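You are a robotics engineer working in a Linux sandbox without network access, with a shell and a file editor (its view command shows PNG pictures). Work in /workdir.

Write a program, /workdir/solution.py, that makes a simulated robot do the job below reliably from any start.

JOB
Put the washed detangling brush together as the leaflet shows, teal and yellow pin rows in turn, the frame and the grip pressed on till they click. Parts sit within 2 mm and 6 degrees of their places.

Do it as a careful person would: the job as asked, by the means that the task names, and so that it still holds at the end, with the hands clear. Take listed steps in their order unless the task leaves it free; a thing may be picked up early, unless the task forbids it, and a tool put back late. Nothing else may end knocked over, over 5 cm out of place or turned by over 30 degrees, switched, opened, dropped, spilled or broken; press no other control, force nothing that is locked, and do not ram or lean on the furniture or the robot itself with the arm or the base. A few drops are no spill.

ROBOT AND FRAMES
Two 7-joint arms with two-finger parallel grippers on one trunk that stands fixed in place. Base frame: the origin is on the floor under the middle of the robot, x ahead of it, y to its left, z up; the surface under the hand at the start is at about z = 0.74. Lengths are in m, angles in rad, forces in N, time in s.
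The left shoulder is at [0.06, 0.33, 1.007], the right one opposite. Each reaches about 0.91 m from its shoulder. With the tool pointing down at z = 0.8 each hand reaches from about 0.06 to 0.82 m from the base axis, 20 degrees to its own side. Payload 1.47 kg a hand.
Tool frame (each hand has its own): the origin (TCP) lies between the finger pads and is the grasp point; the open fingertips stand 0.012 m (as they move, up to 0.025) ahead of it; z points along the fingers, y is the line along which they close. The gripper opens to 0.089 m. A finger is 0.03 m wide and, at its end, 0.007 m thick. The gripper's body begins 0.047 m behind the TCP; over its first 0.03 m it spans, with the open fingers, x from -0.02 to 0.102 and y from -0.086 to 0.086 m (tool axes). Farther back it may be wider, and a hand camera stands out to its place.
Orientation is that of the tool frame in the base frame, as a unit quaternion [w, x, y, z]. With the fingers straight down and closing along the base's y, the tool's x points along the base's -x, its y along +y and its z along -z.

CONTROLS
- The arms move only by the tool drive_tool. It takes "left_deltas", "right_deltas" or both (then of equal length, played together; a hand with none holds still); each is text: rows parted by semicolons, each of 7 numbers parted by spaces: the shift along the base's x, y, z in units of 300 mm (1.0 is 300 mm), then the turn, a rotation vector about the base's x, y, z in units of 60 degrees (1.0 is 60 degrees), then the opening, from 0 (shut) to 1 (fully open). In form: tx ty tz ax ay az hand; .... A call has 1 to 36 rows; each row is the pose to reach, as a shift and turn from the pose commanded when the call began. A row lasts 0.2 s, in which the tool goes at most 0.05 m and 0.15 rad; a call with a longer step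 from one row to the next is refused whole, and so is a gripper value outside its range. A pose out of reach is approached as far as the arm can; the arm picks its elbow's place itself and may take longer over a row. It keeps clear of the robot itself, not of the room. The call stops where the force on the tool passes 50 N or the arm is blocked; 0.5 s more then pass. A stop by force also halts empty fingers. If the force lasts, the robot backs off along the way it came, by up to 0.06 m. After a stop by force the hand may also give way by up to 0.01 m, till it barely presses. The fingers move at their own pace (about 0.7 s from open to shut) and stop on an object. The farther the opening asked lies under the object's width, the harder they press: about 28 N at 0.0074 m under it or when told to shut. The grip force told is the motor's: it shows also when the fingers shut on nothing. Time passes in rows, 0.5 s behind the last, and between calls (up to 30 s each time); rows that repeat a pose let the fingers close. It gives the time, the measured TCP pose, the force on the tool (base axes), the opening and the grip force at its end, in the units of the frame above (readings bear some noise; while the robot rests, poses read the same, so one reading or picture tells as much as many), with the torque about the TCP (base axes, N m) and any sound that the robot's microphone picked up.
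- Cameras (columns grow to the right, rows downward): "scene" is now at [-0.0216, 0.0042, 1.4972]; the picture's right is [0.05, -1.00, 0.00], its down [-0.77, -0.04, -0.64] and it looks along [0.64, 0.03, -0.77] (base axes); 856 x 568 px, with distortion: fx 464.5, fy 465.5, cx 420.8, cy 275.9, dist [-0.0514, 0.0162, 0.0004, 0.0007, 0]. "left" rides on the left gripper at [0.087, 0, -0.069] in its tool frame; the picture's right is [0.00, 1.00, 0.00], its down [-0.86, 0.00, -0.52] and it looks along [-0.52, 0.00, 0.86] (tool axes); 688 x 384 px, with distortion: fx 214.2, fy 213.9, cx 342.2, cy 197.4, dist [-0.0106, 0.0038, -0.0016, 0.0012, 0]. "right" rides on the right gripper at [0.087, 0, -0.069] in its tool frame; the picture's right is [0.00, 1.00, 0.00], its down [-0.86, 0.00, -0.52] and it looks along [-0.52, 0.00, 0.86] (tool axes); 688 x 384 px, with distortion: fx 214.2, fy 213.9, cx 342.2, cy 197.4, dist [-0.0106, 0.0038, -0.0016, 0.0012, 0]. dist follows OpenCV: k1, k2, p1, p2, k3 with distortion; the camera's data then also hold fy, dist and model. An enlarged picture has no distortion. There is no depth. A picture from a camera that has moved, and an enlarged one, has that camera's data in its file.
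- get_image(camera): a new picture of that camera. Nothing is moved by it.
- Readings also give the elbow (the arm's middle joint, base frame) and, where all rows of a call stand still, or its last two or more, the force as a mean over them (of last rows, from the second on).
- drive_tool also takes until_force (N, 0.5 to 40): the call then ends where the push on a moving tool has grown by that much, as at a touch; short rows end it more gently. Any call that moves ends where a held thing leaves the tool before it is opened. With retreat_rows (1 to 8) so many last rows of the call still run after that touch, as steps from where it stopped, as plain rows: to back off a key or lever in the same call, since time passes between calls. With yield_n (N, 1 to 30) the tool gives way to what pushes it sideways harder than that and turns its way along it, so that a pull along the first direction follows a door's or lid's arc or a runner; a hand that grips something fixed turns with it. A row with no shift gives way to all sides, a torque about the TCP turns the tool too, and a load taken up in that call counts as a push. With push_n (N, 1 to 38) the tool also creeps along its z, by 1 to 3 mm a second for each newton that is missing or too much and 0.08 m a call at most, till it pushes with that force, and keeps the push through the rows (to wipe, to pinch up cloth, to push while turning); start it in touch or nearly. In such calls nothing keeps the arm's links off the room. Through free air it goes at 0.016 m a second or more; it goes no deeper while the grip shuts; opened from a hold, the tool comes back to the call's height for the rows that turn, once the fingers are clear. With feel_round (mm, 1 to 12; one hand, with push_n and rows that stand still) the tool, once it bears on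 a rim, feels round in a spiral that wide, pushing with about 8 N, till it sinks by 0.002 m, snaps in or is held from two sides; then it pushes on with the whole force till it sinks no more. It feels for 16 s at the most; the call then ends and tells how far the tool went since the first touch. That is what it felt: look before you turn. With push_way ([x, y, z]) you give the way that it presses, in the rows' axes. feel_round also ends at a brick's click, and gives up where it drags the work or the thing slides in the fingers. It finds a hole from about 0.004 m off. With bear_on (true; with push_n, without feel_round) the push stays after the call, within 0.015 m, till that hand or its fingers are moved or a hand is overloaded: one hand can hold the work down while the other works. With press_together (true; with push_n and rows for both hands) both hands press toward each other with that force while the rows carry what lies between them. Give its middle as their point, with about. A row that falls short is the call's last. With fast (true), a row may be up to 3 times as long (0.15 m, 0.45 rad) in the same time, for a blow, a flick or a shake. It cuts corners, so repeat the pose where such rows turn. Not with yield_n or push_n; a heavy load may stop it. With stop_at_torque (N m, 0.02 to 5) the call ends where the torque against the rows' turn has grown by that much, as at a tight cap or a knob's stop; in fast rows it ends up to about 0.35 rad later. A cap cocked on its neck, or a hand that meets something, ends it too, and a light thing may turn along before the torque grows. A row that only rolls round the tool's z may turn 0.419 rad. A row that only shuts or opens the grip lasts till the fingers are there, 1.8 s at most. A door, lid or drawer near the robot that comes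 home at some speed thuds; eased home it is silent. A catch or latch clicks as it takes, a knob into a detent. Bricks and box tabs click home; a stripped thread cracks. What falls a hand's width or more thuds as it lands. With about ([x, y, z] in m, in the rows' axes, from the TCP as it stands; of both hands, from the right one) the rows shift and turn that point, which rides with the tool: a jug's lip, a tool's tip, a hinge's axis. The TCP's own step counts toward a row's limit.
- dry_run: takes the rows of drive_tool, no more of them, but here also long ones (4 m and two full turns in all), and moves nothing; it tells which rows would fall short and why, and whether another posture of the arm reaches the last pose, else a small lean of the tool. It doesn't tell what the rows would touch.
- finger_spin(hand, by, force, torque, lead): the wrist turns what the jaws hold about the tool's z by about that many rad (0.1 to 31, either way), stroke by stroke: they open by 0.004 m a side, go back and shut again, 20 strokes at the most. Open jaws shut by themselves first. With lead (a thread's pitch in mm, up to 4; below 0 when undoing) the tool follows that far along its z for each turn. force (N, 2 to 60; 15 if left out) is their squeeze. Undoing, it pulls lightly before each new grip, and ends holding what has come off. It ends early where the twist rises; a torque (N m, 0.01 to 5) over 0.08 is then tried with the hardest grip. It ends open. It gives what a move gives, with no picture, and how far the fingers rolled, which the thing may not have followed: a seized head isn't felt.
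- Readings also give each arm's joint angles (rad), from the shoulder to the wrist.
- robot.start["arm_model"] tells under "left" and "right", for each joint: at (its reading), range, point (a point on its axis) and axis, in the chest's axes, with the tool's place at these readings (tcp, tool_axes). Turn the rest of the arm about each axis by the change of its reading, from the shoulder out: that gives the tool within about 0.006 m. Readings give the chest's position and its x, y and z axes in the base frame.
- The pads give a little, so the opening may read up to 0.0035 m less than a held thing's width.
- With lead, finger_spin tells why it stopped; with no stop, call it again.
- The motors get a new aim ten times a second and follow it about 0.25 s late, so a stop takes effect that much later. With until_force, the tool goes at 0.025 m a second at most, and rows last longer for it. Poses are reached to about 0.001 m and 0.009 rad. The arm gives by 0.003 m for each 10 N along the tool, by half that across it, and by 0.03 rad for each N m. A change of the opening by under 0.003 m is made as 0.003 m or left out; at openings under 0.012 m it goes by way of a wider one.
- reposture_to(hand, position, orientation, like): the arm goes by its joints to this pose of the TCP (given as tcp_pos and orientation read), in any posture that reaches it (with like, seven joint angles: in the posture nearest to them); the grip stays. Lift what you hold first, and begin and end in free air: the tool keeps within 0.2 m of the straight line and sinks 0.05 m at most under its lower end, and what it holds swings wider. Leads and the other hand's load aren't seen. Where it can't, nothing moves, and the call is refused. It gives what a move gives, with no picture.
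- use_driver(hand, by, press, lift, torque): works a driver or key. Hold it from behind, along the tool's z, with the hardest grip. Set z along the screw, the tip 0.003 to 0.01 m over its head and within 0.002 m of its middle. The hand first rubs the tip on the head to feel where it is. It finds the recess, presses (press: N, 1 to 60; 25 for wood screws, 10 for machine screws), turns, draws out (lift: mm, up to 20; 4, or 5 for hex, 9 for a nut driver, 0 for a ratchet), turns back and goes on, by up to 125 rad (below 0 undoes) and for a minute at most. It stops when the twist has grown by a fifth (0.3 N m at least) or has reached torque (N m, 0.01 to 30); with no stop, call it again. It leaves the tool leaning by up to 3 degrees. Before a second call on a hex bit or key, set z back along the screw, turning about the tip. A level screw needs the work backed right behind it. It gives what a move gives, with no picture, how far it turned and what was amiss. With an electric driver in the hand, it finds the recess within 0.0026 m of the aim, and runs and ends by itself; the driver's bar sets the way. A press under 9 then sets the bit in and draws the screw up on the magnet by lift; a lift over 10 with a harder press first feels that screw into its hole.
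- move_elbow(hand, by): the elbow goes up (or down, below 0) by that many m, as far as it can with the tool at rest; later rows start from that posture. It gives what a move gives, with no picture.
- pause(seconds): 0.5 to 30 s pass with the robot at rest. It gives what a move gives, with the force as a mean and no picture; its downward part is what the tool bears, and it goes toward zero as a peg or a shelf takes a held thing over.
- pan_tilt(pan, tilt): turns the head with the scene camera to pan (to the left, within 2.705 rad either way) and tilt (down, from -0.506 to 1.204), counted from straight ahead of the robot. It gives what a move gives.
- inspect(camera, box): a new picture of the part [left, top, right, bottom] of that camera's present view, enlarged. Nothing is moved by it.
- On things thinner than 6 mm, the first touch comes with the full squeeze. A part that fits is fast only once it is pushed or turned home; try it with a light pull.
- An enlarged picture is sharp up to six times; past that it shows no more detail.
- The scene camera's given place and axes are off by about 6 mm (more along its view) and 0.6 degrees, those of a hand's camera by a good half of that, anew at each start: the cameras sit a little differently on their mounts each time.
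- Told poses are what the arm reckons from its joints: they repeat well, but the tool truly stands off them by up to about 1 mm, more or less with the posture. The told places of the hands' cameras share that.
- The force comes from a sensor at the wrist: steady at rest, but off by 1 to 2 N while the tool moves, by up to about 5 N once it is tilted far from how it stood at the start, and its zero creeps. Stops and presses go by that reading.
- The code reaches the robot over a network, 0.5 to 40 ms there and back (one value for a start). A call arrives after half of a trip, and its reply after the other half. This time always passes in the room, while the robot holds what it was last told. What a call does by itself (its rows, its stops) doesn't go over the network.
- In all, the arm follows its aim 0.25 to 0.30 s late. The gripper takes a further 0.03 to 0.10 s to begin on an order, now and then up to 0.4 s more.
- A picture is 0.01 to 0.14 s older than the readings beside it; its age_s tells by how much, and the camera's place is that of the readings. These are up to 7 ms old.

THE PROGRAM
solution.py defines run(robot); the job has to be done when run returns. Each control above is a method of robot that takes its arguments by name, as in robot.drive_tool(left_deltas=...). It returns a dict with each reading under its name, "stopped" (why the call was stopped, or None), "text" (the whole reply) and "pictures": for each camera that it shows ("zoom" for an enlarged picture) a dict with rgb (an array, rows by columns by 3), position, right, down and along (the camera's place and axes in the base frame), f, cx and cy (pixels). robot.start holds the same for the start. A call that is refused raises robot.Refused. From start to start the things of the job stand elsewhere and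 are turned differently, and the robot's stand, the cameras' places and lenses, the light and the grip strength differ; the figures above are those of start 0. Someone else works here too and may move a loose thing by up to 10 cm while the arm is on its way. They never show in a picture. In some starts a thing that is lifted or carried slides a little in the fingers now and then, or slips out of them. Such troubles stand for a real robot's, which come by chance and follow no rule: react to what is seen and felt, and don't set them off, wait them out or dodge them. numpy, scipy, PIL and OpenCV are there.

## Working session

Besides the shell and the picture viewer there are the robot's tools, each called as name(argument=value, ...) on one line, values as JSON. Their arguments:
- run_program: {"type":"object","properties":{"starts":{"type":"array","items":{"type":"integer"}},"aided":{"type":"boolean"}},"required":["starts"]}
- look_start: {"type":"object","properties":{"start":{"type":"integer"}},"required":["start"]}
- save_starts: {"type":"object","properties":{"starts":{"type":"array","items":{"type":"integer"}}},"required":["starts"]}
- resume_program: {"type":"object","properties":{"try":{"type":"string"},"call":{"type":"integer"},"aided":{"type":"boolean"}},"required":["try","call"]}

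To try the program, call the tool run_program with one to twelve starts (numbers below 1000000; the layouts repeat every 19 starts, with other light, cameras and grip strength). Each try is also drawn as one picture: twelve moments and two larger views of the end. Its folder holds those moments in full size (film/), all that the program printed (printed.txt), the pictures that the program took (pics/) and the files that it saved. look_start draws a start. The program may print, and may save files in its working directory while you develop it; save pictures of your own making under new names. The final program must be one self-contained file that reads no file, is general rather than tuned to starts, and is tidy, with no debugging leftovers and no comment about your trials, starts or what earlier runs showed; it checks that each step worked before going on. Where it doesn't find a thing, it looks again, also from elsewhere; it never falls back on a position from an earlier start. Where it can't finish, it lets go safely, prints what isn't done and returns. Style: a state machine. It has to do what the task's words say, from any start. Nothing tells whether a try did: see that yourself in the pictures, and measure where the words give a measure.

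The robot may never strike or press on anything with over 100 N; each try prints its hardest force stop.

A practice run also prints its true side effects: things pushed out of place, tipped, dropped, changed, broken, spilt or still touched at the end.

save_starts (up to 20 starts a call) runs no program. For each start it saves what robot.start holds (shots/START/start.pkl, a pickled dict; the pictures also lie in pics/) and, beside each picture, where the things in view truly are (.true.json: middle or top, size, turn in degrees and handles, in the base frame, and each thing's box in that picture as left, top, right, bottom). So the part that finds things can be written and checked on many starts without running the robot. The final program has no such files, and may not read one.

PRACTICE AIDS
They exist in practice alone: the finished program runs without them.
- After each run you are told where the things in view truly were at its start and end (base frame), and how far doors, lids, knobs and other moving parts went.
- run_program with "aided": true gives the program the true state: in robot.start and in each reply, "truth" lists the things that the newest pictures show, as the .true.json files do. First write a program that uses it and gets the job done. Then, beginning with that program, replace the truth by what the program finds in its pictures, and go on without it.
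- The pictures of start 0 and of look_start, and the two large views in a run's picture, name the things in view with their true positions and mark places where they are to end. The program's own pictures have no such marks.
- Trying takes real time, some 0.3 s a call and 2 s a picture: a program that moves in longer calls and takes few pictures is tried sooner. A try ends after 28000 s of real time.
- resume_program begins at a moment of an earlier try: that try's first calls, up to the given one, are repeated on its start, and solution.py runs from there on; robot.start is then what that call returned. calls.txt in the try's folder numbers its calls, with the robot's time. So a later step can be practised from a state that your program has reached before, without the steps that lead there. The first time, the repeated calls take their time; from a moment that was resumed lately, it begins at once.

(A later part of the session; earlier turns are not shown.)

```bash
cd /workdir && cat src/d_job.py
```

```text
# ---------------------------------------------------------------- the job

SITE = (0.38, 0.0)
PAD_SEAT = shift(z=8 * MM)
HOVER = 0.045
TRIES = 8


class Step:
    """A part and its seat, given in the frame of the back."""

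    def __init__(self, kind, seat, words):
        self.kind, self.seat, self.words = kind, seat, words
        self.base = PAD if kind in ROWS else BACK
        self.tries = 0


def leaflet():
    def row(kind, slot):
        seat = shift((slot - 4) * SLOT_PITCH * MM, 0, 11 * MM) @ turn(z=np.pi / 2)
        return Step(kind, seat, "%s in slot %d" % (kind.name, slot))

    return [Step(BACK, np.eye(4), "brush back laid out"), Step(PAD, PAD_SEAT, "pad in the back"),
            *[row(TEAL_ROW, slot) for slot in (1, 3, 5, 7)], *[row(YELLOW_ROW, slot) for slot in (2, 4, 6)],
            Step(FRAME, shift(z=15 * MM), "frame pressed on"),
            Step(GRIP, shift(RECESS_X * MM, 0, 6.5 * MM), "grip pressed in")]


def square(middle, reach):
    return middle + [(x, y, 0) for x in (-reach, reach) for y in (-reach, reach)]


def nearest_twin(kind, pose, model):
    """Of a symmetrical part's two equal poses, the one that is turned most like the model."""
    return pose @ HALF_TURN if kind is not BACK and pose[:3, 0] @ model[:3, 0] < 0 else pose


def offset_from(kind, pose, seat):
    """A part's shift and turn from its seat."""
    return six_of(inverse(seat) @ nearest_twin(kind, pose, seat))


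class Job:
    """The state machine. Each state is a method that returns the next one."""

    def __init__(self, robot):
        self.robot = robot
        self.hands = {sign: Hand(robot, sign) for sign in (LEFT, RIGHT)}
        self.hand = self.hands[LEFT]
        self.todo, self.done = leaflet(), []
        self.survey = None
        self.site = None        # where the back is laid
        self.brush = None       # the back's pose
        self.part = None        # the pose of the part of this step, while it lies somewhere
        self.grasp = None       # how the working hand holds it, while it does
        self.leads = {step.kind: [] for step in self.todo}      # places to look for each kind
        self.spares = {step.kind: [] for step in self.todo}     # poses of further parts that were seen

    def run(self):
        state = self.find
        while state:
            try:
                state = state()
            except (Trouble, self.robot.Refused):
                state = self.give_up if state == self.recover else None if state == self.give_up else self.recover

    # ---- what is known

    @property
    def step(self):
        return self.todo[0]

    @property
    def kind(self):
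        return self.step.kind

    @property
    def other_hand(self):
        return self.hands[-self.hand.sign]

    def carried(self):
        """What is on the back so far, in its frame."""
        return [(step.kind.shape, step.seat) for step in self.done if step.kind is not BACK]

    def assembly(self, without=None):
        """The brush as far as it is built."""
        return [(step.kind.shape, self.brush @ step.seat) for step in self.done if step is not without]

    def in_hand(self):
        return [(self.kind.shape, self.hand.pose @ self.grasp.held)] if self.grasp else []

    def known(self, kind):
        """The things that are not to be taken for a loose part of this kind."""
        return self.in_hand() + ([] if kind is BACK else self.assembly())

    def may_retry(self):
        self.step.tries += 1
        return self.step.tries < TRIES

    def use(self, hand):
        self.hand = hand
        self.other_hand.park()

    def awkwardness(self, hand, tool):
        return hand.strain(tool) + self.survey.overreach(apply(tool, BODY)) / 0.01

    def spare_place(self):
        """Bare table beside the brush, for laying a part down or passing it on."""
        brush = [apply(self.brush, (x, 0, 0)) for x in np.arange(-0.05, 0.17, 0.03)]
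        return self.survey.free_place((0.40, -0.17), [(0, 0)], 0.07, brush)

    # ---- looking

    def take_survey(self):
        for hand in self.hands.values():
            hand.park()
        self.robot.pan_tilt(pan=0.2, tilt=0.88)
        self.survey = Survey(View(self.robot.inspect(camera="scene", box=[80, 60, 776, 520])["pictures"]["zoom"]))
        if self.site is None:
            xy = self.survey.free_place(SITE, [(0, y) for y in (-0.04, 0.05, 0.15)], 0.07)
            self.site = shift(*xy, TABLE) @ turn(z=np.pi / 2)

    def places_to_search(self, kind):
        """Where the part was last seen, where the head camera sees its like, and then the whole table."""
        leads = self.leads[kind]
        last = leads[0] if leads else np.array([0.5, 0.2 * kind.side, BOARD])
        grid = [np.array([x, y, BOARD]) for x in (0.36, 0.54, 0.72) for y in np.arange(-0.4, 0.65, 0.2)]
        while leads:
            yield leads.pop(0)
        self.take_survey()
        for place in self.survey.spots(kind, self.known(kind))[:5] + sorted(grid, key=lambda p: length(p - last)):
            leads.append(place)
            while leads:
                yield leads.pop(0)

    def go_to_see(self, kind, place):
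        """Brings a hand's camera over a place; tells whether that could be done."""
        hands = [self.hand] if self.grasp else [self.hands[kind.side], self.hands[-kind.side]]
        options = [(hand, hand.viewing(place, 0.22, yaw * DEG, pitch * DEG), order + pitch / 15)
                   for order, hand in zip((0, 4), hands) for pitch in (0, 12, 24, 36)
                   for yaw in (180, 135, 225, 90, 270, 50, 310)]
        hand, tool, _ = min(options, key=lambda o: self.awkwardness(*o[:2]) + o[2])
        if self.awkwardness(hand, tool) > 6:
            return False
        self.use(hand)
        if not self.grasp:
            hand.opening = OPEN
        try:
            hand.travel(tool)
        except OutOfReach:
            pass
        return True

    def search(self, kind):
        """The sightings of a kind at the first place that has any."""
        visited = []
        for place in self.places_to_search(kind):
            if any(length((place - p)[:2]) < 0.04 for p in visited) or not self.go_to_see(kind, place):
                continue
            visited.append(place)
            view = self.hand.look(square(place, 0.15))
            found = spots(view, kind, self.known(kind), place[:2] - 0.2, place[:2] + 0.2, 1.5 * MM)
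            for spot in sorted(found[:4 if kind.colour else 1], key=lambda p: length(p - place))[:2]:
                sightings = self.sight(kind, square(spot, 0.6 * length(kind.shape.size) + 0.015))
                if sightings:
                    return sightings
                if kind.colour and len(visited) < 30:
                    self.leads[kind].append(spot)
        return []

    def sight(self, kind, points):
        """The loose parts of a kind in a view of the points, the nearest to their middle first."""
        view, middle = self.hand.look(points), np.mean(points, 0)
        sightings = detect(view, kind, middle, self.known(kind), self.carried() if kind is BACK else ())
        return sorted(sightings, key=lambda s: length(kind.middle(s.pose) - middle))

    def measure_brush(self, view, others):
        """Brings the brush's pose up to date from the part that this step builds on; tells whether it is there."""
        step = next(step for step in self.done if step.kind is self.step.base)
        sighting = measure(view, step.kind, self.brush @ step.seat, Slack(1, 2.5, 2, 0.5),
                           self.assembly(without=step) + others)
        if sighting.good:
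            self.brush = sighting.pose @ inverse(step.seat)
        return sighting.good

    def holds(self):
        return self.hand.gap > max(self.grasp.width - 6 * MM, 0.3 * MM)

    # ---- states

    def find(self):
        if self.spares[self.kind]:
            self.part = self.spares[self.kind].pop(0)
            return self.pick
        sightings = self.search(self.kind)
        if not sightings:
            return self.give_up
        self.part = sightings[0].pose
        return self.pick

    def find_brush(self):
        self.leads[BACK] = [BACK.middle(self.brush)]
        sightings = self.search(BACK)
        if not sightings or not self.may_retry():
            return self.give_up
        self.brush = sightings[0].pose
        return self.carry if self.grasp else self.check

    def choose_grasp(self):
        def cost(option):
            hand, grasp = option
            tool = grasp.tool(self.part)
            return (max(self.awkwardness(hand, tool), self.awkwardness(hand, tool @ shift(z=-HOVER)))
                    + abs(grasp.pitch) / (8 * DEG) + 4 * (hand.sign != self.kind.side) - 2 * grasp.passable
                    + 0.1 * abs(hand.twist(tool)))

        return min(((hand, grasp) for hand in self.hands.values() for grasp in grasps(self.kind, self.part)), key=cost)

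    def pick(self):
        kind = self.kind
        hand, grasp = self.choose_grasp()
        self.use(hand)
        hand.opening = OPEN
        hand.travel(grasp.tool(self.part) @ shift(z=-HOVER))
        self.leads[kind] = [kind.middle(self.part)]
        sightings = self.sight(kind, kind.corners(self.part, 0.012))
        if not sightings:
            return self.find if self.may_retry() else self.give_up
        self.spares[kind] = [s.pose for s in sightings[1:] if s.good]
        expected, self.part = self.part, nearest_twin(kind, sightings[0].pose, self.part)
        change = six_of(inverse(expected) @ self.part)
        if length(change[:3]) > 0.02 or length(change[3:]) > 20 * DEG:
            return self.pick if self.may_retry() else self.give_up
        hand.opening = min(grasp.width + 0.018, OPEN)
        hand.move(grasp.tool(self.part) @ shift(z=-grasp.bite - 6 * MM), 0.012)
        view = hand.look(kind.corners(self.part, 0.008))
        sighting = measure(view, kind, self.part, Slack(1.5, 2, 2, 1.5), self.assembly())
        if not sighting.good or length(kind.middle(sighting.pose) - kind.middle(self.part)) > 3 * MM:
            return self.pick if self.may_retry() else self.give_up
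        self.part = sighting.pose
        tool = grasp.tool(self.part)
        if hand.feel(tool, 6) and hand.error(tool) > 2.5 * MM:
            raise Trouble("the fingers meet something")
        hand.set_opening(0.0)
        self.grasp = grasp
        grasp.held = inverse(hand.pose) @ self.part
        if not self.holds() or hand.gap > grasp.width + 2 * MM:
            return self.let_go
        hand.move(raised(hand.aim, 0.02), 0.005)
        return self.carry

    def carry(self):
        if not self.holds():
            return self.let_go
        if self.kind is not BACK and self.grasp.upright:
            return self.align
        return self.hand_over if self.grasp.passable else self.lay_down

    def lay_down(self):
        hand, kind, held = self.hand, self.kind, self.grasp.held
        if kind is BACK:
            self.part = self.site
        else:
            attitude = turn(x=quarters_of(held, -UP) * np.pi / 2)
            options = [kind.resting(attitude, yaw, self.spare_place(), TABLE) for yaw in (0, np.pi)]
            self.part = min(options, key=lambda pose: pose[1, 2] * hand.sign)
        tool = self.grasp.tool(self.part)
        hand.travel(raised(tool, 0.012))
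        if not self.holds():
            return self.let_go
        hand.feel(raised(tool, -8 * MM), 4)
        self.release(min(hand.gap + 0.02, OPEN))
        return self.calibrate if kind is BACK else self.pick

    def release(self, opening):
        self.hand.set_opening(opening)
        self.grasp = None
        self.hand.move(self.hand.aim @ shift(z=-0.025), 0.008)

    def let_go(self):
        self.leads[self.kind], self.spares[self.kind] = [np.r_[self.hand.pose[:2, 3], BOARD]], []
        self.release(min(self.grasp.width + 0.02, OPEN))
        return self.find if self.may_retry() else self.give_up

    def calibrate(self):
        for hand in (self.hand, self.other_hand):
            self.use(hand)
            hand.set_opening(OPEN)
            self.brush = hand.calibrate(self.part)
            if self.brush is None:
                self.leads[BACK] = [BACK.middle(self.part)]
                return self.find if self.may_retry() else self.give_up
        return self.next_step

    def hand_over(self):
        giver, taker, kind = self.hand, self.other_hand, self.kind
        tool = turn(x=-giver.sign * np.pi / 4) @ turn(z=-giver.sign * np.pi / 2) @ DOWN
        tool = shift(*np.r_[self.spare_place(), TABLE + 0.09] - kind.middle(tool @ self.grasp.held)) @ tool
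        giver.travel(tool)
        if not self.holds():
            return self.let_go
        part = giver.pose @ self.grasp.held
        options = [Grasp(kind, quarters_of(part, -tool[:3, 0]), yaw) for yaw in (0, np.pi)]
        grasp = min(options, key=lambda g: abs(taker.twist(g.tool(part))))
        taker.set_opening(grasp.width + 0.04)
        taker.travel(grasp.tool(part) @ shift(z=-0.08))
        taker.move(grasp.tool(part) @ shift(z=-0.035), 0.015)
        view = taker.look(kind.corners(part, 0.012))
        sighting = measure(view, kind, part, Slack(1.5, 3, 8, 1.5, tool[:3, 1]), [giver.fingers()])
        if not sighting.good:
            raise Trouble("the part is not seen in the other hand")
        target = grasp.tool(sighting.pose)
        taker.opening = grasp.width + 0.012
        taker.move(target @ shift(z=-grasp.bite - 4 * MM), 0.01)
        if taker.feel(target, 5):
            raise Trouble("the fingers meet something")
        taker.set_opening(0.0)
        grasp.held = inverse(taker.pose) @ sighting.pose
        self.release(self.grasp.width + 0.014)
        giver.move(giver.aim @ shift(z=-0.04), 0.02)
        self.grasp = grasp
        self.use(taker)
        return self.carry

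    def seat(self):
        """Where the held part belongs, turned the way that suits the arm."""
        seat = self.brush @ self.step.seat
        return min((seat, seat @ HALF_TURN), key=lambda s: abs(self.hand.twist(self.grasp.tool(s))))

    def align(self):
        hand, kind, grasp = self.hand, self.kind, self.grasp
        for height in (0.038, kind.depth + 5 * MM):
            seat = self.seat()
            hand.travel(grasp.tool(raised(seat, height)))
            if not self.holds():
                return self.let_go
            part = hand.pose @ grasp.held
            base = self.step.base.corners(self.brush) if kind is not GRIP else kind.corners(seat, 0.02)
            view = hand.look(np.vstack([kind.corners(part, 0.006), base]))
            still, slid = (measure(view, kind, part, Slack(0.7, across, about, 0.7, hand.pose[:3, 1]), self.assembly())
                           for across, about in ((0.5, 0.7), (3, 6)))
            sighting = slid if slid.score > still.score + 0.08 else still
            if not sighting.good:
                raise Trouble("the part is not seen in the fingers")
            grasp.held = inverse(hand.pose) @ sighting.pose
            if not self.measure_brush(view, self.in_hand()):
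                return self.find_brush
        return self.insert

    def insert(self):
        hand, kind, seat = self.hand, self.kind, self.seat()
        hand.move(self.grasp.tool(raised(seat, kind.depth + 2 * MM)), 0.005)
        hand.feel(self.grasp.tool(raised(seat, 4.5 * MM if kind is YELLOW_ROW else -1 * MM)), 8)
        short = (hand.pose @ self.grasp.held)[2, 3] - seat[2, 3]
        if short > kind.depth - 1.5 * MM:
            hand.move(raised(hand.aim, 0.012), 0.005)
            return self.align if self.may_retry() else self.give_up
        self.release(hand.gap + (4 * MM if kind in ROWS else 0.012))
        return self.check

    def check(self):
        hand, kind = self.hand, self.kind
        seat = self.brush @ self.step.seat
        hand.opening = OPEN
        hand.move(raised(hand.aim, 0.02), 0.005)
        view = hand.look(kind.corners(seat, 0.02))
        sighting = measure(view, kind, seat, Slack(3, 2, 3, 3), self.assembly())
        self.measure_brush(view, [(kind.shape, sighting.pose)])
        offset = offset_from(kind, sighting.pose, self.brush @ self.step.seat)
        print(self.step.words, np.r_[offset[:3] / MM, offset[3:] / DEG].round(1))
        if kind in (FRAME, GRIP) and not self.step.tries:
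            self.step.tries += 1
            return self.press
        return self.next_step

    def press(self):
        hand, kind = self.hand, self.kind
        opening = 0.044 if kind is FRAME else 0.0
        seat = self.brush @ self.step.seat
        tools = [pose @ shift(z=kind.height + tip_reach(opening)) @ DOWN for pose in (seat, seat @ HALF_TURN)]
        tool = min(tools, key=hand.error)
        hand.travel(raised(tool, 0.03))
        hand.set_opening(opening)
        hand.move(raised(tool, 0.008), 0.01)
        hand.feel(raised(tool, -0.02), 40, 1 * MM)
        hand.move(raised(tool, 0.025), 0.01)
        return self.check

    def next_step(self):
        self.done.append(self.todo.pop(0))
        return self.find if self.todo else self.finish

    def recover(self):
        hand = self.hand
        if self.grasp and not self.holds():
            return self.let_go
        hand.drive(hand.path(raised(hand.aim, 0.03), 0.01))
        if not self.may_retry():
            return self.give_up
        return self.carry if self.grasp else self.find

    def finish(self):
        for hand in self.hands.values():
            hand.park()

    def give_up(self):
        print("Not done: " + "; ".join(step.words for step in self.todo))
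        return self.finish


def run(robot):
    Job(robot).run()
```

```bash
cd /workdir && cat src/c_hand.py
```

```text
# ---------------------------------------------------------------- hands

OPEN = 0.089
TRAVEL = TABLE + 0.11
REACH = 0.70
FINGER_WIDTH = 0.03
BODY = np.array([(-0.02, 0.086, -0.047), (-0.02, -0.086, -0.047), (0.02, 0.086, -0.047), (0.02, -0.086, -0.047),
                 (0.105, 0.035, -0.047), (0.105, -0.035, -0.047), (0.11, 0.035, -0.09), (0.11, -0.035, -0.09),
                 (-0.045, 0.045, -0.15), (-0.045, -0.045, -0.15)])


class Trouble(Exception):
    """A move or a look did not go as it should."""


class OutOfReach(Trouble):
    """A move fell short."""


def tool_yaw(pose):
    """A tool's turn about the vertical; at 0 its camera is on the robot's side."""
    _, _, z, w = Rotation.from_matrix((pose @ DOWN)[:3, :3]).as_quat()
    return 2 * np.arctan2(z, w)


def raised(pose, by):
    return shift(z=by) @ pose


class Hand:
    """One arm with its gripper and its camera."""

    def __init__(self, robot, sign):
        self.robot, self.sign = robot, sign
        self.side = "left" if sign == LEFT else "right"
        self.shoulder = np.array([0.06, 0.33 * self.sign, 1.007])
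        self.home = shift(0.25, 0.6 * self.sign, 1.08) @ turn(z=self.sign * np.pi / 2) @ DOWN
        self.read(robot.start)
        self.aim, self.opening = self.pose, OPEN
        self.lens = robot.get_image(camera=self.side)["pictures"][self.side]
        self.mount = inverse(self.pose) @ camera_pose(self.lens)
        self.correction = np.eye(4)

    def read(self, reply):
        w, x, y, z = reply[self.side + "_orientation"]
        self.pose = shift(*reply[self.side + "_tcp_pos"])
        self.pose[:3, :3] = Rotation.from_quat([x, y, z, w]).as_matrix()
        self.force = np.array(reply[self.side + "_force"])
        self.gap = reply[self.side + "_finger_gap"]
        self.roll = reply[self.side + "_joint angles"][6]
        self.reply = reply

    def wrist(self, pose):
        """Where the wrist is, seen from the shoulder."""
        return apply(pose, (0, 0, -0.247)) - self.shoulder

    def bearing(self, pose):
        x, y, _ = self.wrist(pose)
        return np.arctan2(y, x)

    def twist(self, pose):
        """About how far a pose turns the last joint from the middle of its range."""
        return wrap(tool_yaw(pose) - self.bearing(pose) - np.pi)

    def strain(self, pose):
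        """Grows from 0 as a pose nears the end of the arm's reach, the trunk, or the end of the last joint's range."""
        x, y, _ = wrist = self.wrist(pose)
        cramped = max(0.0, 0.24 - x) + max(0.0, -self.sign * y - 0.42)
        return (max(0.0, length(wrist) - REACH) / 0.005 + cramped / 0.02
                + max(0.0, abs(self.twist(pose)) - 2.3) ** 2 / 0.1)

    def path(self, target, step):
        """Poses from the last aim to the target, turning the way round that the last joint allows."""
        start = self.aim
        yaw = wrap(tool_yaw(target) - tool_yaw(start))
        if abs(yaw) > 0.5:
            now = self.sign * self.roll + wrap(self.twist(start) - self.sign * self.roll)
            wanted = self.twist(target) - now + self.bearing(target) - self.bearing(start)
            yaw = wanted + wrap(yaw - wanted)
        way, rest = (target - start)[:3, 3], six_of(inverse(turn(z=yaw) @ start) @ target)[3:]
        count = int(max(length(way) / step, (abs(yaw) + length(rest)) / 0.14)) + 1
        return [shift(*start[:3, 3] + way * k) @ turn(z=yaw * k) @ shift(*-start[:3, 3]) @ start @ turn(*rest * k)
                for k in np.arange(1, count + 1) / count]

    def drive(self, poses, **options):
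        """Plays the poses; tells why they were stopped, if they were."""
        while poses:
            rows = []
            for pose in poses[:36]:
                rotation = six_of(pose @ inverse(self.aim))[3:]
                if rows and length(rotation) > 2.9:
                    break
                rows.append([*(pose - self.aim)[:3, 3] / 0.3, *rotation / (60 * DEG), self.opening / OPEN])
            text = ";".join(" ".join("%.6f" % value for value in row) for row in rows)
            self.read(self.robot.drive_tool(**{self.side + "_deltas": text}, **options))
            self.aim, poses = poses[len(rows) - 1], poses[len(rows):]
            if self.reply["stopped"]:
                self.aim = self.pose
                return self.reply["stopped"]
        return None

    def error(self, target):
        """The distance to a target, with each degree counted as 0.7 mm."""
        six = six_of(inverse(self.pose) @ target)
        return length(six[:3]) + 0.04 * length(six[3:])

    def move(self, target, step=0.04):
        """Goes through free air. What stays off the target shows how far the arm's own aim is from ours."""
        for _ in range(3):
            stop = self.drive(self.path(target, step))
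            if stop:
                raise Trouble(stop)
            if self.error(target) < 1.5 * MM:
                self.aim = target @ motion(0.25 * six_of(inverse(target) @ self.pose))
                return
            self.aim = self.pose
        if self.error(target) > 3 * MM:
            raise OutOfReach("the %s hand does not get there" % self.side)

    def travel(self, target):
        """Goes to the target by a way that passes above everything on the table."""
        here, there = self.aim[2, 3], target[2, 3]
        if length((target - self.aim)[:2, 3]) > 0.025 or abs(wrap(tool_yaw(target) - tool_yaw(self.aim))) > 0.35:
            if here < TRAVEL - 0.01:
                self.move(raised(self.aim, TRAVEL - here), 0.02)
            if there < TRAVEL - 0.01:
                self.move(raised(target, TRAVEL - there))
        self.move(target, 0.04 if there > TRAVEL - 0.01 else 0.02)

    def park(self):
        if self.error(self.home) > 0.02:
            self.travel(self.home)

    def feel(self, target, force, step=1.5 * MM):
        """Goes to the target until it meets something with that force; tells whether it did."""
        return bool(self.drive(self.path(target, step), until_force=force))

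    def set_opening(self, opening):
        if opening != self.opening:
            self.opening = opening
            self.drive([self.aim])

    def viewing(self, point, distance, yaw, pitch=0.0):
        """A pose with the camera looking at a point; yaw and pitch count from the way out from the shoulder."""
        outward = np.arctan2(*(point - self.shoulder)[1::-1])
        tool = turn(z=outward) @ turn(y=-pitch) @ turn(z=yaw) @ DOWN
        return shift(*point - apply(tool @ self.mount, (0, 0, distance))) @ tool

    def fingers(self):
        return fingers_shape(self.gap), self.pose

    def look(self, points):
        """An enlarged view of the points."""
        box = box_around(self.lens, self.pose @ self.mount @ self.correction, points)
        picture = self.robot.inspect(camera=self.side, box=box)["pictures"]["zoom"]
        return View(picture, self.correction, [self.fingers()])

    def calibrate(self, back):
        """Finds how the camera truly sits, from views of the brush back on the table; returns the back's pose."""
        head = np.array([(x, y, z) for x in (-0.07, 0.08) for y in (-0.042, 0.042) for z in (0, 0.015)])
        views = []
        for yaw, distance in ((90, 0.21), (90, 0.145), (180, 0.145), (180, 0.21), (270, 0.21), (270, 0.145)):
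            self.travel(self.viewing(apply(back, (0, 0, 0)), distance, yaw * DEG))
            view = self.look(apply(back, head) if views else BACK.corners(back, 0.02))
            if views:
                found = [measure(view, BACK, back, Slack(4, 6, 2, 1.5))]
            else:
                found = detect(view, BACK, back[:3, 3])
            if not found or not found[0].good:
                return None
            back = found[0].pose
            views.append((view.told, view.to_camera @ back))

        def back_at(x):
            return shift(x[6], x[7], TABLE) @ turn(z=x[8])

        def misfit(x):
            errors = [six_of(inverse(back_at(x)) @ told @ motion(x[:6]) @ seen) / MM
                      * (1, 1, 1 if seen[2, 3] < 0.17 else 0.2, 0.02, 0.02, 0.05) for told, seen in views]
            return np.r_[np.ravel(errors), x[:6] * 30]

        start = np.r_[six_of(self.correction), back[:2, 3], heading(back)]
        result = least_squares(misfit, start, loss="soft_l1", f_scale=0.5, x_scale=0.01)
        if np.abs(result.fun).max() > 1.5:
            return None
        self.correction = motion(result.x[:6])
        return back_at(result.x)


class Grasp:
    """A way to take a part. held: the part's pose in the tool frame; width: what the fingers shut on."""

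    def __init__(self, kind, quarters, yaw, pitch=0.0):
        """From above, for a part rolled by so many quarter turns; yaw is the tool's, from the part's length."""
        roll = turn(x=quarters * np.pi / 2)
        size = np.abs(roll[:3, :3] @ kind.shape.size)
        self.upright = quarters % 4 == 0
        self.by_ends = abs(np.sin(yaw)) > 0.5
        self.width = size[0] if self.by_ends else size[1]
        bite = kind.bite if self.upright else min(size[2] - 1 * MM, 10 * MM)
        corner = FINGER_WIDTH / 2 * abs(np.sin(pitch))
        bite -= corner if self.upright else max(0.0, corner - (size[2] - 1 * MM - bite))
        x = kind.grasp_x * (1 if kind is BACK else np.cos(yaw))
        tips = shift(x, 0, size[2] / 2 - bite) @ turn(z=yaw) @ DOWN @ turn(y=pitch)
        origin = shift(*kind.shape.middle * (0, 1, 1))
        self.held = inverse(origin @ inverse(roll) @ tips @ shift(z=-tip_reach(self.width)))
        self.pitch, self.bite = pitch, bite
        self.passable = self.by_ends and pitch == 0 and self.held[0, 2] < 0.5

    def tool(self, part):
        return part @ inverse(self.held)


def quarters_of(pose, up=UP):
    """By how many quarter turns about its length a part is rolled."""
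    _, y, z = up @ pose[:3, :3]
    return round(np.arctan2(y, z) / (np.pi / 2))


def grasps(kind, pose):
    quarters = quarters_of(pose)
    yaws = (0, 180) if quarters == 0 else (90, 270) if kind in ROWS else (0, 90, 180, 270)
    return [Grasp(kind, quarters, yaw * DEG, pitch * DEG) for yaw in yaws for pitch in range(-24, 25, 6)]
```

```bash
cd /workdir && cat src/a_shapes.py
```

```text
"""Puts the detangling brush together as its leaflet shows.

The back is carried to a free place that both arms reach; then follow the pad,
the teal rows, the yellow rows, the frame and the grip. Each part is measured by
fitting an edge model to hand-camera pictures: where it lies, in the fingers
above its place, and once more when it has been let go.
"""
import cv2
import numpy as np
from scipy.optimize import least_squares
from scipy.spatial.transform import Rotation

MM = 0.001
DEG = np.pi / 180
TABLE = 0.74
BOARD = TABLE + 8 * MM
UP = np.array([0.0, 0.0, 1.0])
inverse = np.linalg.inv
length = np.linalg.norm


# ---------------------------------------------------------------- poses (4 x 4)

def unit(v):
    return v / np.maximum(length(v, axis=-1, keepdims=True), 1e-12)


def shift(x=0.0, y=0.0, z=0.0):
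    pose = np.eye(4)
    pose[:3, 3] = x, y, z
    return pose


def turn(x=0.0, y=0.0, z=0.0):
    """The pose that turns by the given rotation vector."""
    pose = np.eye(4)
    pose[:3, :3] = cv2.Rodrigues(np.array([x, y, z], float))[0]
    return pose


def motion(six):
    return shift(*six[:3]) @ turn(*six[3:])


def six_of(pose):
    """Shift and rotation vector of a pose."""
    return np.r_[pose[:3, 3], Rotation.from_matrix(pose[:3, :3]).as_rotvec()]


def apply(pose, points):
    return np.asarray(points) @ pose[:3, :3].T + pose[:3, 3]


def wrap(angle):
    return (angle + np.pi) % (2 * np.pi) - np.pi


def heading(pose):
    return np.arctan2(pose[1, 0], pose[0, 0])


def lean(pose):
    """The angle between a pose's z and the z of the frame it is given in."""
    return np.arccos(np.clip(pose[2, 2], -1, 1))


def levelled(pose):
    return shift(*pose[:3, 3]) @ turn(z=heading(pose))


HALF_TURN = turn(z=np.pi)
DOWN = turn(y=np.pi)


# ---------------------------------------------------------------- shapes

def ring(size_x, size_y, z, radius=0.0, at=(0, 0), facets=4):
    """A (rounded) rectangle at height z, anticlockwise, in mm."""
    arc = np.arange(facets + 1) / facets if radius else [0]
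    points = [(sx * (size_x / 2 - radius) + radius * np.cos(np.pi / 2 * (k + a)),
               sy * (size_y / 2 - radius) + radius * np.sin(np.pi / 2 * (k + a)), z)
              for k, (sx, sy) in enumerate([(1, 1), (-1, 1), (-1, -1), (1, -1)]) for a in arc]
    return np.array(points) + [*at, 0]


def disc(diameter, z, x):
    a = np.arange(6) * np.pi / 3
    return np.c_[x + diameter / 2 * np.cos(a), diameter / 2 * np.sin(a), np.full(6, z)]


class Shape:
    """Points on a part's edges, triangles that hide things, and convex lumps for its outline."""

    def __init__(self):
        self.edges, self.triangles, self.lumps = [], [], []

    def wall(self, rings, before=None, after=None, smooth=False):
        """The wall through the rings; before and after are the normals of the faces at its ends."""
        rings = [r * MM for r in rings]
        normals = []
        for a, b in zip(rings, rings[1:]):
            a2, b2 = np.roll(a, -1, 0), np.roll(b, -1, 0)
            n = unit(np.cross(a2 - b, b2 - a))
            normals.append(n)
            self.triangles += [*np.stack([a, a2, b2], 1), *np.stack([a, b2, b], 1)]
            self.edges += [(*edge, smooth) for edge in zip(a, b, np.roll(n, 1, 0), n)]
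        ends = [None if n is None else np.tile(n, (len(rings[0]), 1)) for n in (before, after)]
        for r, n1, n2 in zip(rings, [ends[0]] + normals, normals + [ends[1]]):
            if n1 is not None and n2 is not None:
                self.edges += [(*edge, False) for edge in zip(r, np.roll(r, -1, 0), n1, n2)]

    def face(self, outline):
        self.triangles += [outline[[0, i, i + 1]] * MM for i in range(1, len(outline) - 1)]

    def lump(self, rings, before=-UP, after=UP, hollow=False, smooth=False):
        self.wall(rings, before, after, smooth)
        self.lumps.append(np.vstack(rings) * MM)
        if not hollow:
            self.face(rings[0][::-1])
            self.face(rings[-1])

    def finish(self, spacing):
        self.triangles = np.array(self.triangles)
        a, b, n1, n2, smooth = map(np.array, zip(*self.edges))
        counts = np.floor(length(b - a, axis=1) / (spacing * MM) + 0.2).astype(int)
        i = np.repeat(np.arange(len(a)), counts)
        along = np.concatenate([(np.arange(c) + 0.5) / c for c in counts if c])
        self.points = a[i] + (b - a)[i] * along[:, None]
        self.directions, self.normals = unit(b - a)[i], (n1[i], n2[i])
        self.sharp = ((n1 * n2).sum(1) < 0.85)[i] & ~smooth[i]
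        self.vertices = np.vstack(self.lumps)
        self.middle = (self.vertices.min(0) + self.vertices.max(0)) / 2
        self.size = np.ptp(self.vertices, axis=0)
        return self


SLOT_PITCH = 13
RECESS_X = 113.4


def back_shape():
    s = Shape()
    s.lump([ring(112, 60, 0, 8), ring(112, 60, 15, 8)], hollow=True)
    s.wall([ring(101.4, 51.4, 15), ring(99, 49, 13.8), ring(99, 49, 8)], UP, UP)
    handle = np.array([(56, -16, 0), (155, -11.5, 0), (163.4, -7, 0), (163.4, 7, 0), (155, 11.5, 0), (56, 16, 0)])
    s.lump([handle, handle + 14.9 * UP], hollow=True)
    at = (RECESS_X, 0)
    s.wall([ring(72.4, 16.4, 14.9, at=at), ring(70, 14, 13.7, at=at), ring(70, 14, 7, at=at)], UP)
    for k in (-1, 1):
        s.face(ring(102, 4.3, 15, at=(0, k * 27.85)))
        s.face(ring(5.3, 50, 15, at=(k * 53.35, 0)))
        s.face(ring(100, 3.3, 14.9, at=(106, k * 9.85)))
    s.face(ring(21, 29, 14.9, at=(66.5, 0)))
    s.face(ring(10, 17, 14.9, at=(154.6, 0)))
    return s.finish(2.0)


def pad_shape():
    s = Shape()
    s.lump([ring(95.4, 45.4, 0), ring(98, 48, 1.3), ring(98, 48, 11)], hollow=True)
    for k in range(-3, 4):
        at = (k * SLOT_PITCH, 0)
        s.wall([ring(7.6, 44.7, 11, at=at), ring(5.6, 42.7, 10, at=at), ring(5.6, 42.7, 3, at=at)], UP)
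    for k in range(8):
        s.face(ring(5.4, 48, 11, at=((k - 3.5) * SLOT_PITCH, 0)))
    for k in (-1, 1):
        s.face(ring(98, 1.65, 11, at=(0, k * 23.17)))
    return s.finish(2.0)


def row_shape(height):
    s = Shape()
    s.lump([ring(42, 5, 0), ring(42, 5, 8)])
    for at in ((-15.8, 0), (15.8, 0)):
        s.lump([ring(2.6, 4.5, 8, at=at), ring(2.6, 4.5, height - 1.7, at=at), ring(2.2, 2.5, height, at=at)], None)
    for x in 5.2 * np.arange(-2, 3):
        s.lump([disc(3.0, 8, x), disc(2.15, height - 3.2, x)], None, None, smooth=True)
        s.lump([disc(2.8, height - 3.1, x), disc(2.8, height - 0.7, x)], None, smooth=True)
    return s.finish(1.0)


def frame_shape():
    s = Shape()
    s.lump([ring(112, 60, 0, 8), ring(112, 60, 9, 8)], hollow=True)
    s.wall([ring(92.4, 37.7, 9), ring(92.4, 37.7, 5)], UP, -UP)
    for k in (-1, 1):
        s.face(ring(98, 11.1, 9, at=(0, k * 24.4)))
        s.face(ring(9.8, 48, 9, at=(k * 51.1, 0)))
    return s.finish(2.0)


def grip_shape():
    s = Shape()
    s.lump([ring(69, 10.8, 0), ring(69, 13.5, 1.35), ring(69, 13.5, 8)], after=None)
    s.lump([ring(69, 13.5, 8, 3.6, facets=2), ring(69, 13.5, 13, 3.6, facets=2),
            ring(63.1, 7.6, 16, 2.8, facets=2)], before=None)
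    return s.finish(1.0)


def tip_reach(gap):
    """How far the fingertips stand ahead of the TCP at an opening."""
    return np.sqrt(0.055 ** 2 - (gap / 2 - 0.009) ** 2) - 0.030


def fingers_shape(gap):
    """Both fingers with their links, in the tool frame; a narrow gap is too dark to see into."""
    s = Shape()
    tip, inner = tip_reach(gap) / MM, gap / 2 / MM
    for k in (-1, 1):
        for wide, near, far, top, end in ((31, 0, 8, 45, 0), (28, 6, 16, 50, 11), (28, 8, 34, 70, 34)):
            at = (0, k * (inner + (near + far) / 2))
            s.lump([ring(wide, far - near, tip - top, at=at), ring(wide, far - near, tip - end, at=at)])
    if gap < 0.01:
        s.lump([ring(28, 2 * inner + 2, tip - 45), ring(28, 2 * inner + 2, tip - 1)])
    return s.finish(10.0)


UPRIGHT, ON_SIDE, ON_HEAD = np.eye(4), turn(x=np.pi / 2), turn(x=np.pi)


class Kind:
    """A kind of part. Its frame lies in the middle of its underside, with x along its length.

    side: the hand that takes it if it can; bite: how far (mm) the fingers reach down its sides;
    depth: how far (mm) it sinks into its place; attitudes: the ways it may lie;
    grasp_x: where (mm) along its length it is taken.
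    """

    def __init__(self, name, shape, colour, side, bite, depth=0.0, attitudes=(UPRIGHT,), grasp_x=0.0):
        self.name, self.shape, self.colour, self.side, self.attitudes = name, shape, colour, side, attitudes
        self.bite, self.depth, self.grasp_x = bite * MM, depth * MM, grasp_x * MM
        self.height = shape.size[2]

    def middle(self, pose):
        return apply(pose, self.shape.middle)

    def corners(self, pose, margin=0.0):
        signs = np.array([(x, y, z) for x in (-1, 1) for y in (-1, 1) for z in (-1, 1)])
        return apply(pose, self.shape.middle + signs * (self.shape.size / 2 + margin))

    def resting(self, attitude, yaw, xy, support):
        """The pose of this part lying on a level support, with its middle at xy."""
        pose = turn(z=yaw) @ attitude @ shift(*-self.shape.middle)
        return shift(*xy, support - self.corners(pose)[:, 2].min()) @ pose

    def turned_over(self, pose):
        return pose @ shift(*self.shape.middle) @ ON_HEAD @ shift(*-self.shape.middle)


LEFT, RIGHT = 1, -1
BACK = Kind("brush back", back_shape(), "purple", LEFT, 7, grasp_x=28)
PAD = Kind("slotted pad", pad_shape(), None, LEFT, 5.5, 7)
TEAL_ROW = Kind("teal pin row", row_shape(31), "teal", RIGHT, 12, 8, (UPRIGHT, ON_SIDE), grasp_x=8)
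YELLOW_ROW = Kind("yellow pin row", row_shape(24), "yellow", RIGHT, 8.5, 8, (UPRIGHT, ON_SIDE), grasp_x=8)
FRAME = Kind("frame", frame_shape(), None, LEFT, 7, 4)
GRIP = Kind("handle grip", grip_shape(), "teal", LEFT, 8, 8, (UPRIGHT, ON_SIDE, ON_HEAD))
ROWS = (TEAL_ROW, YELLOW_ROW)
```

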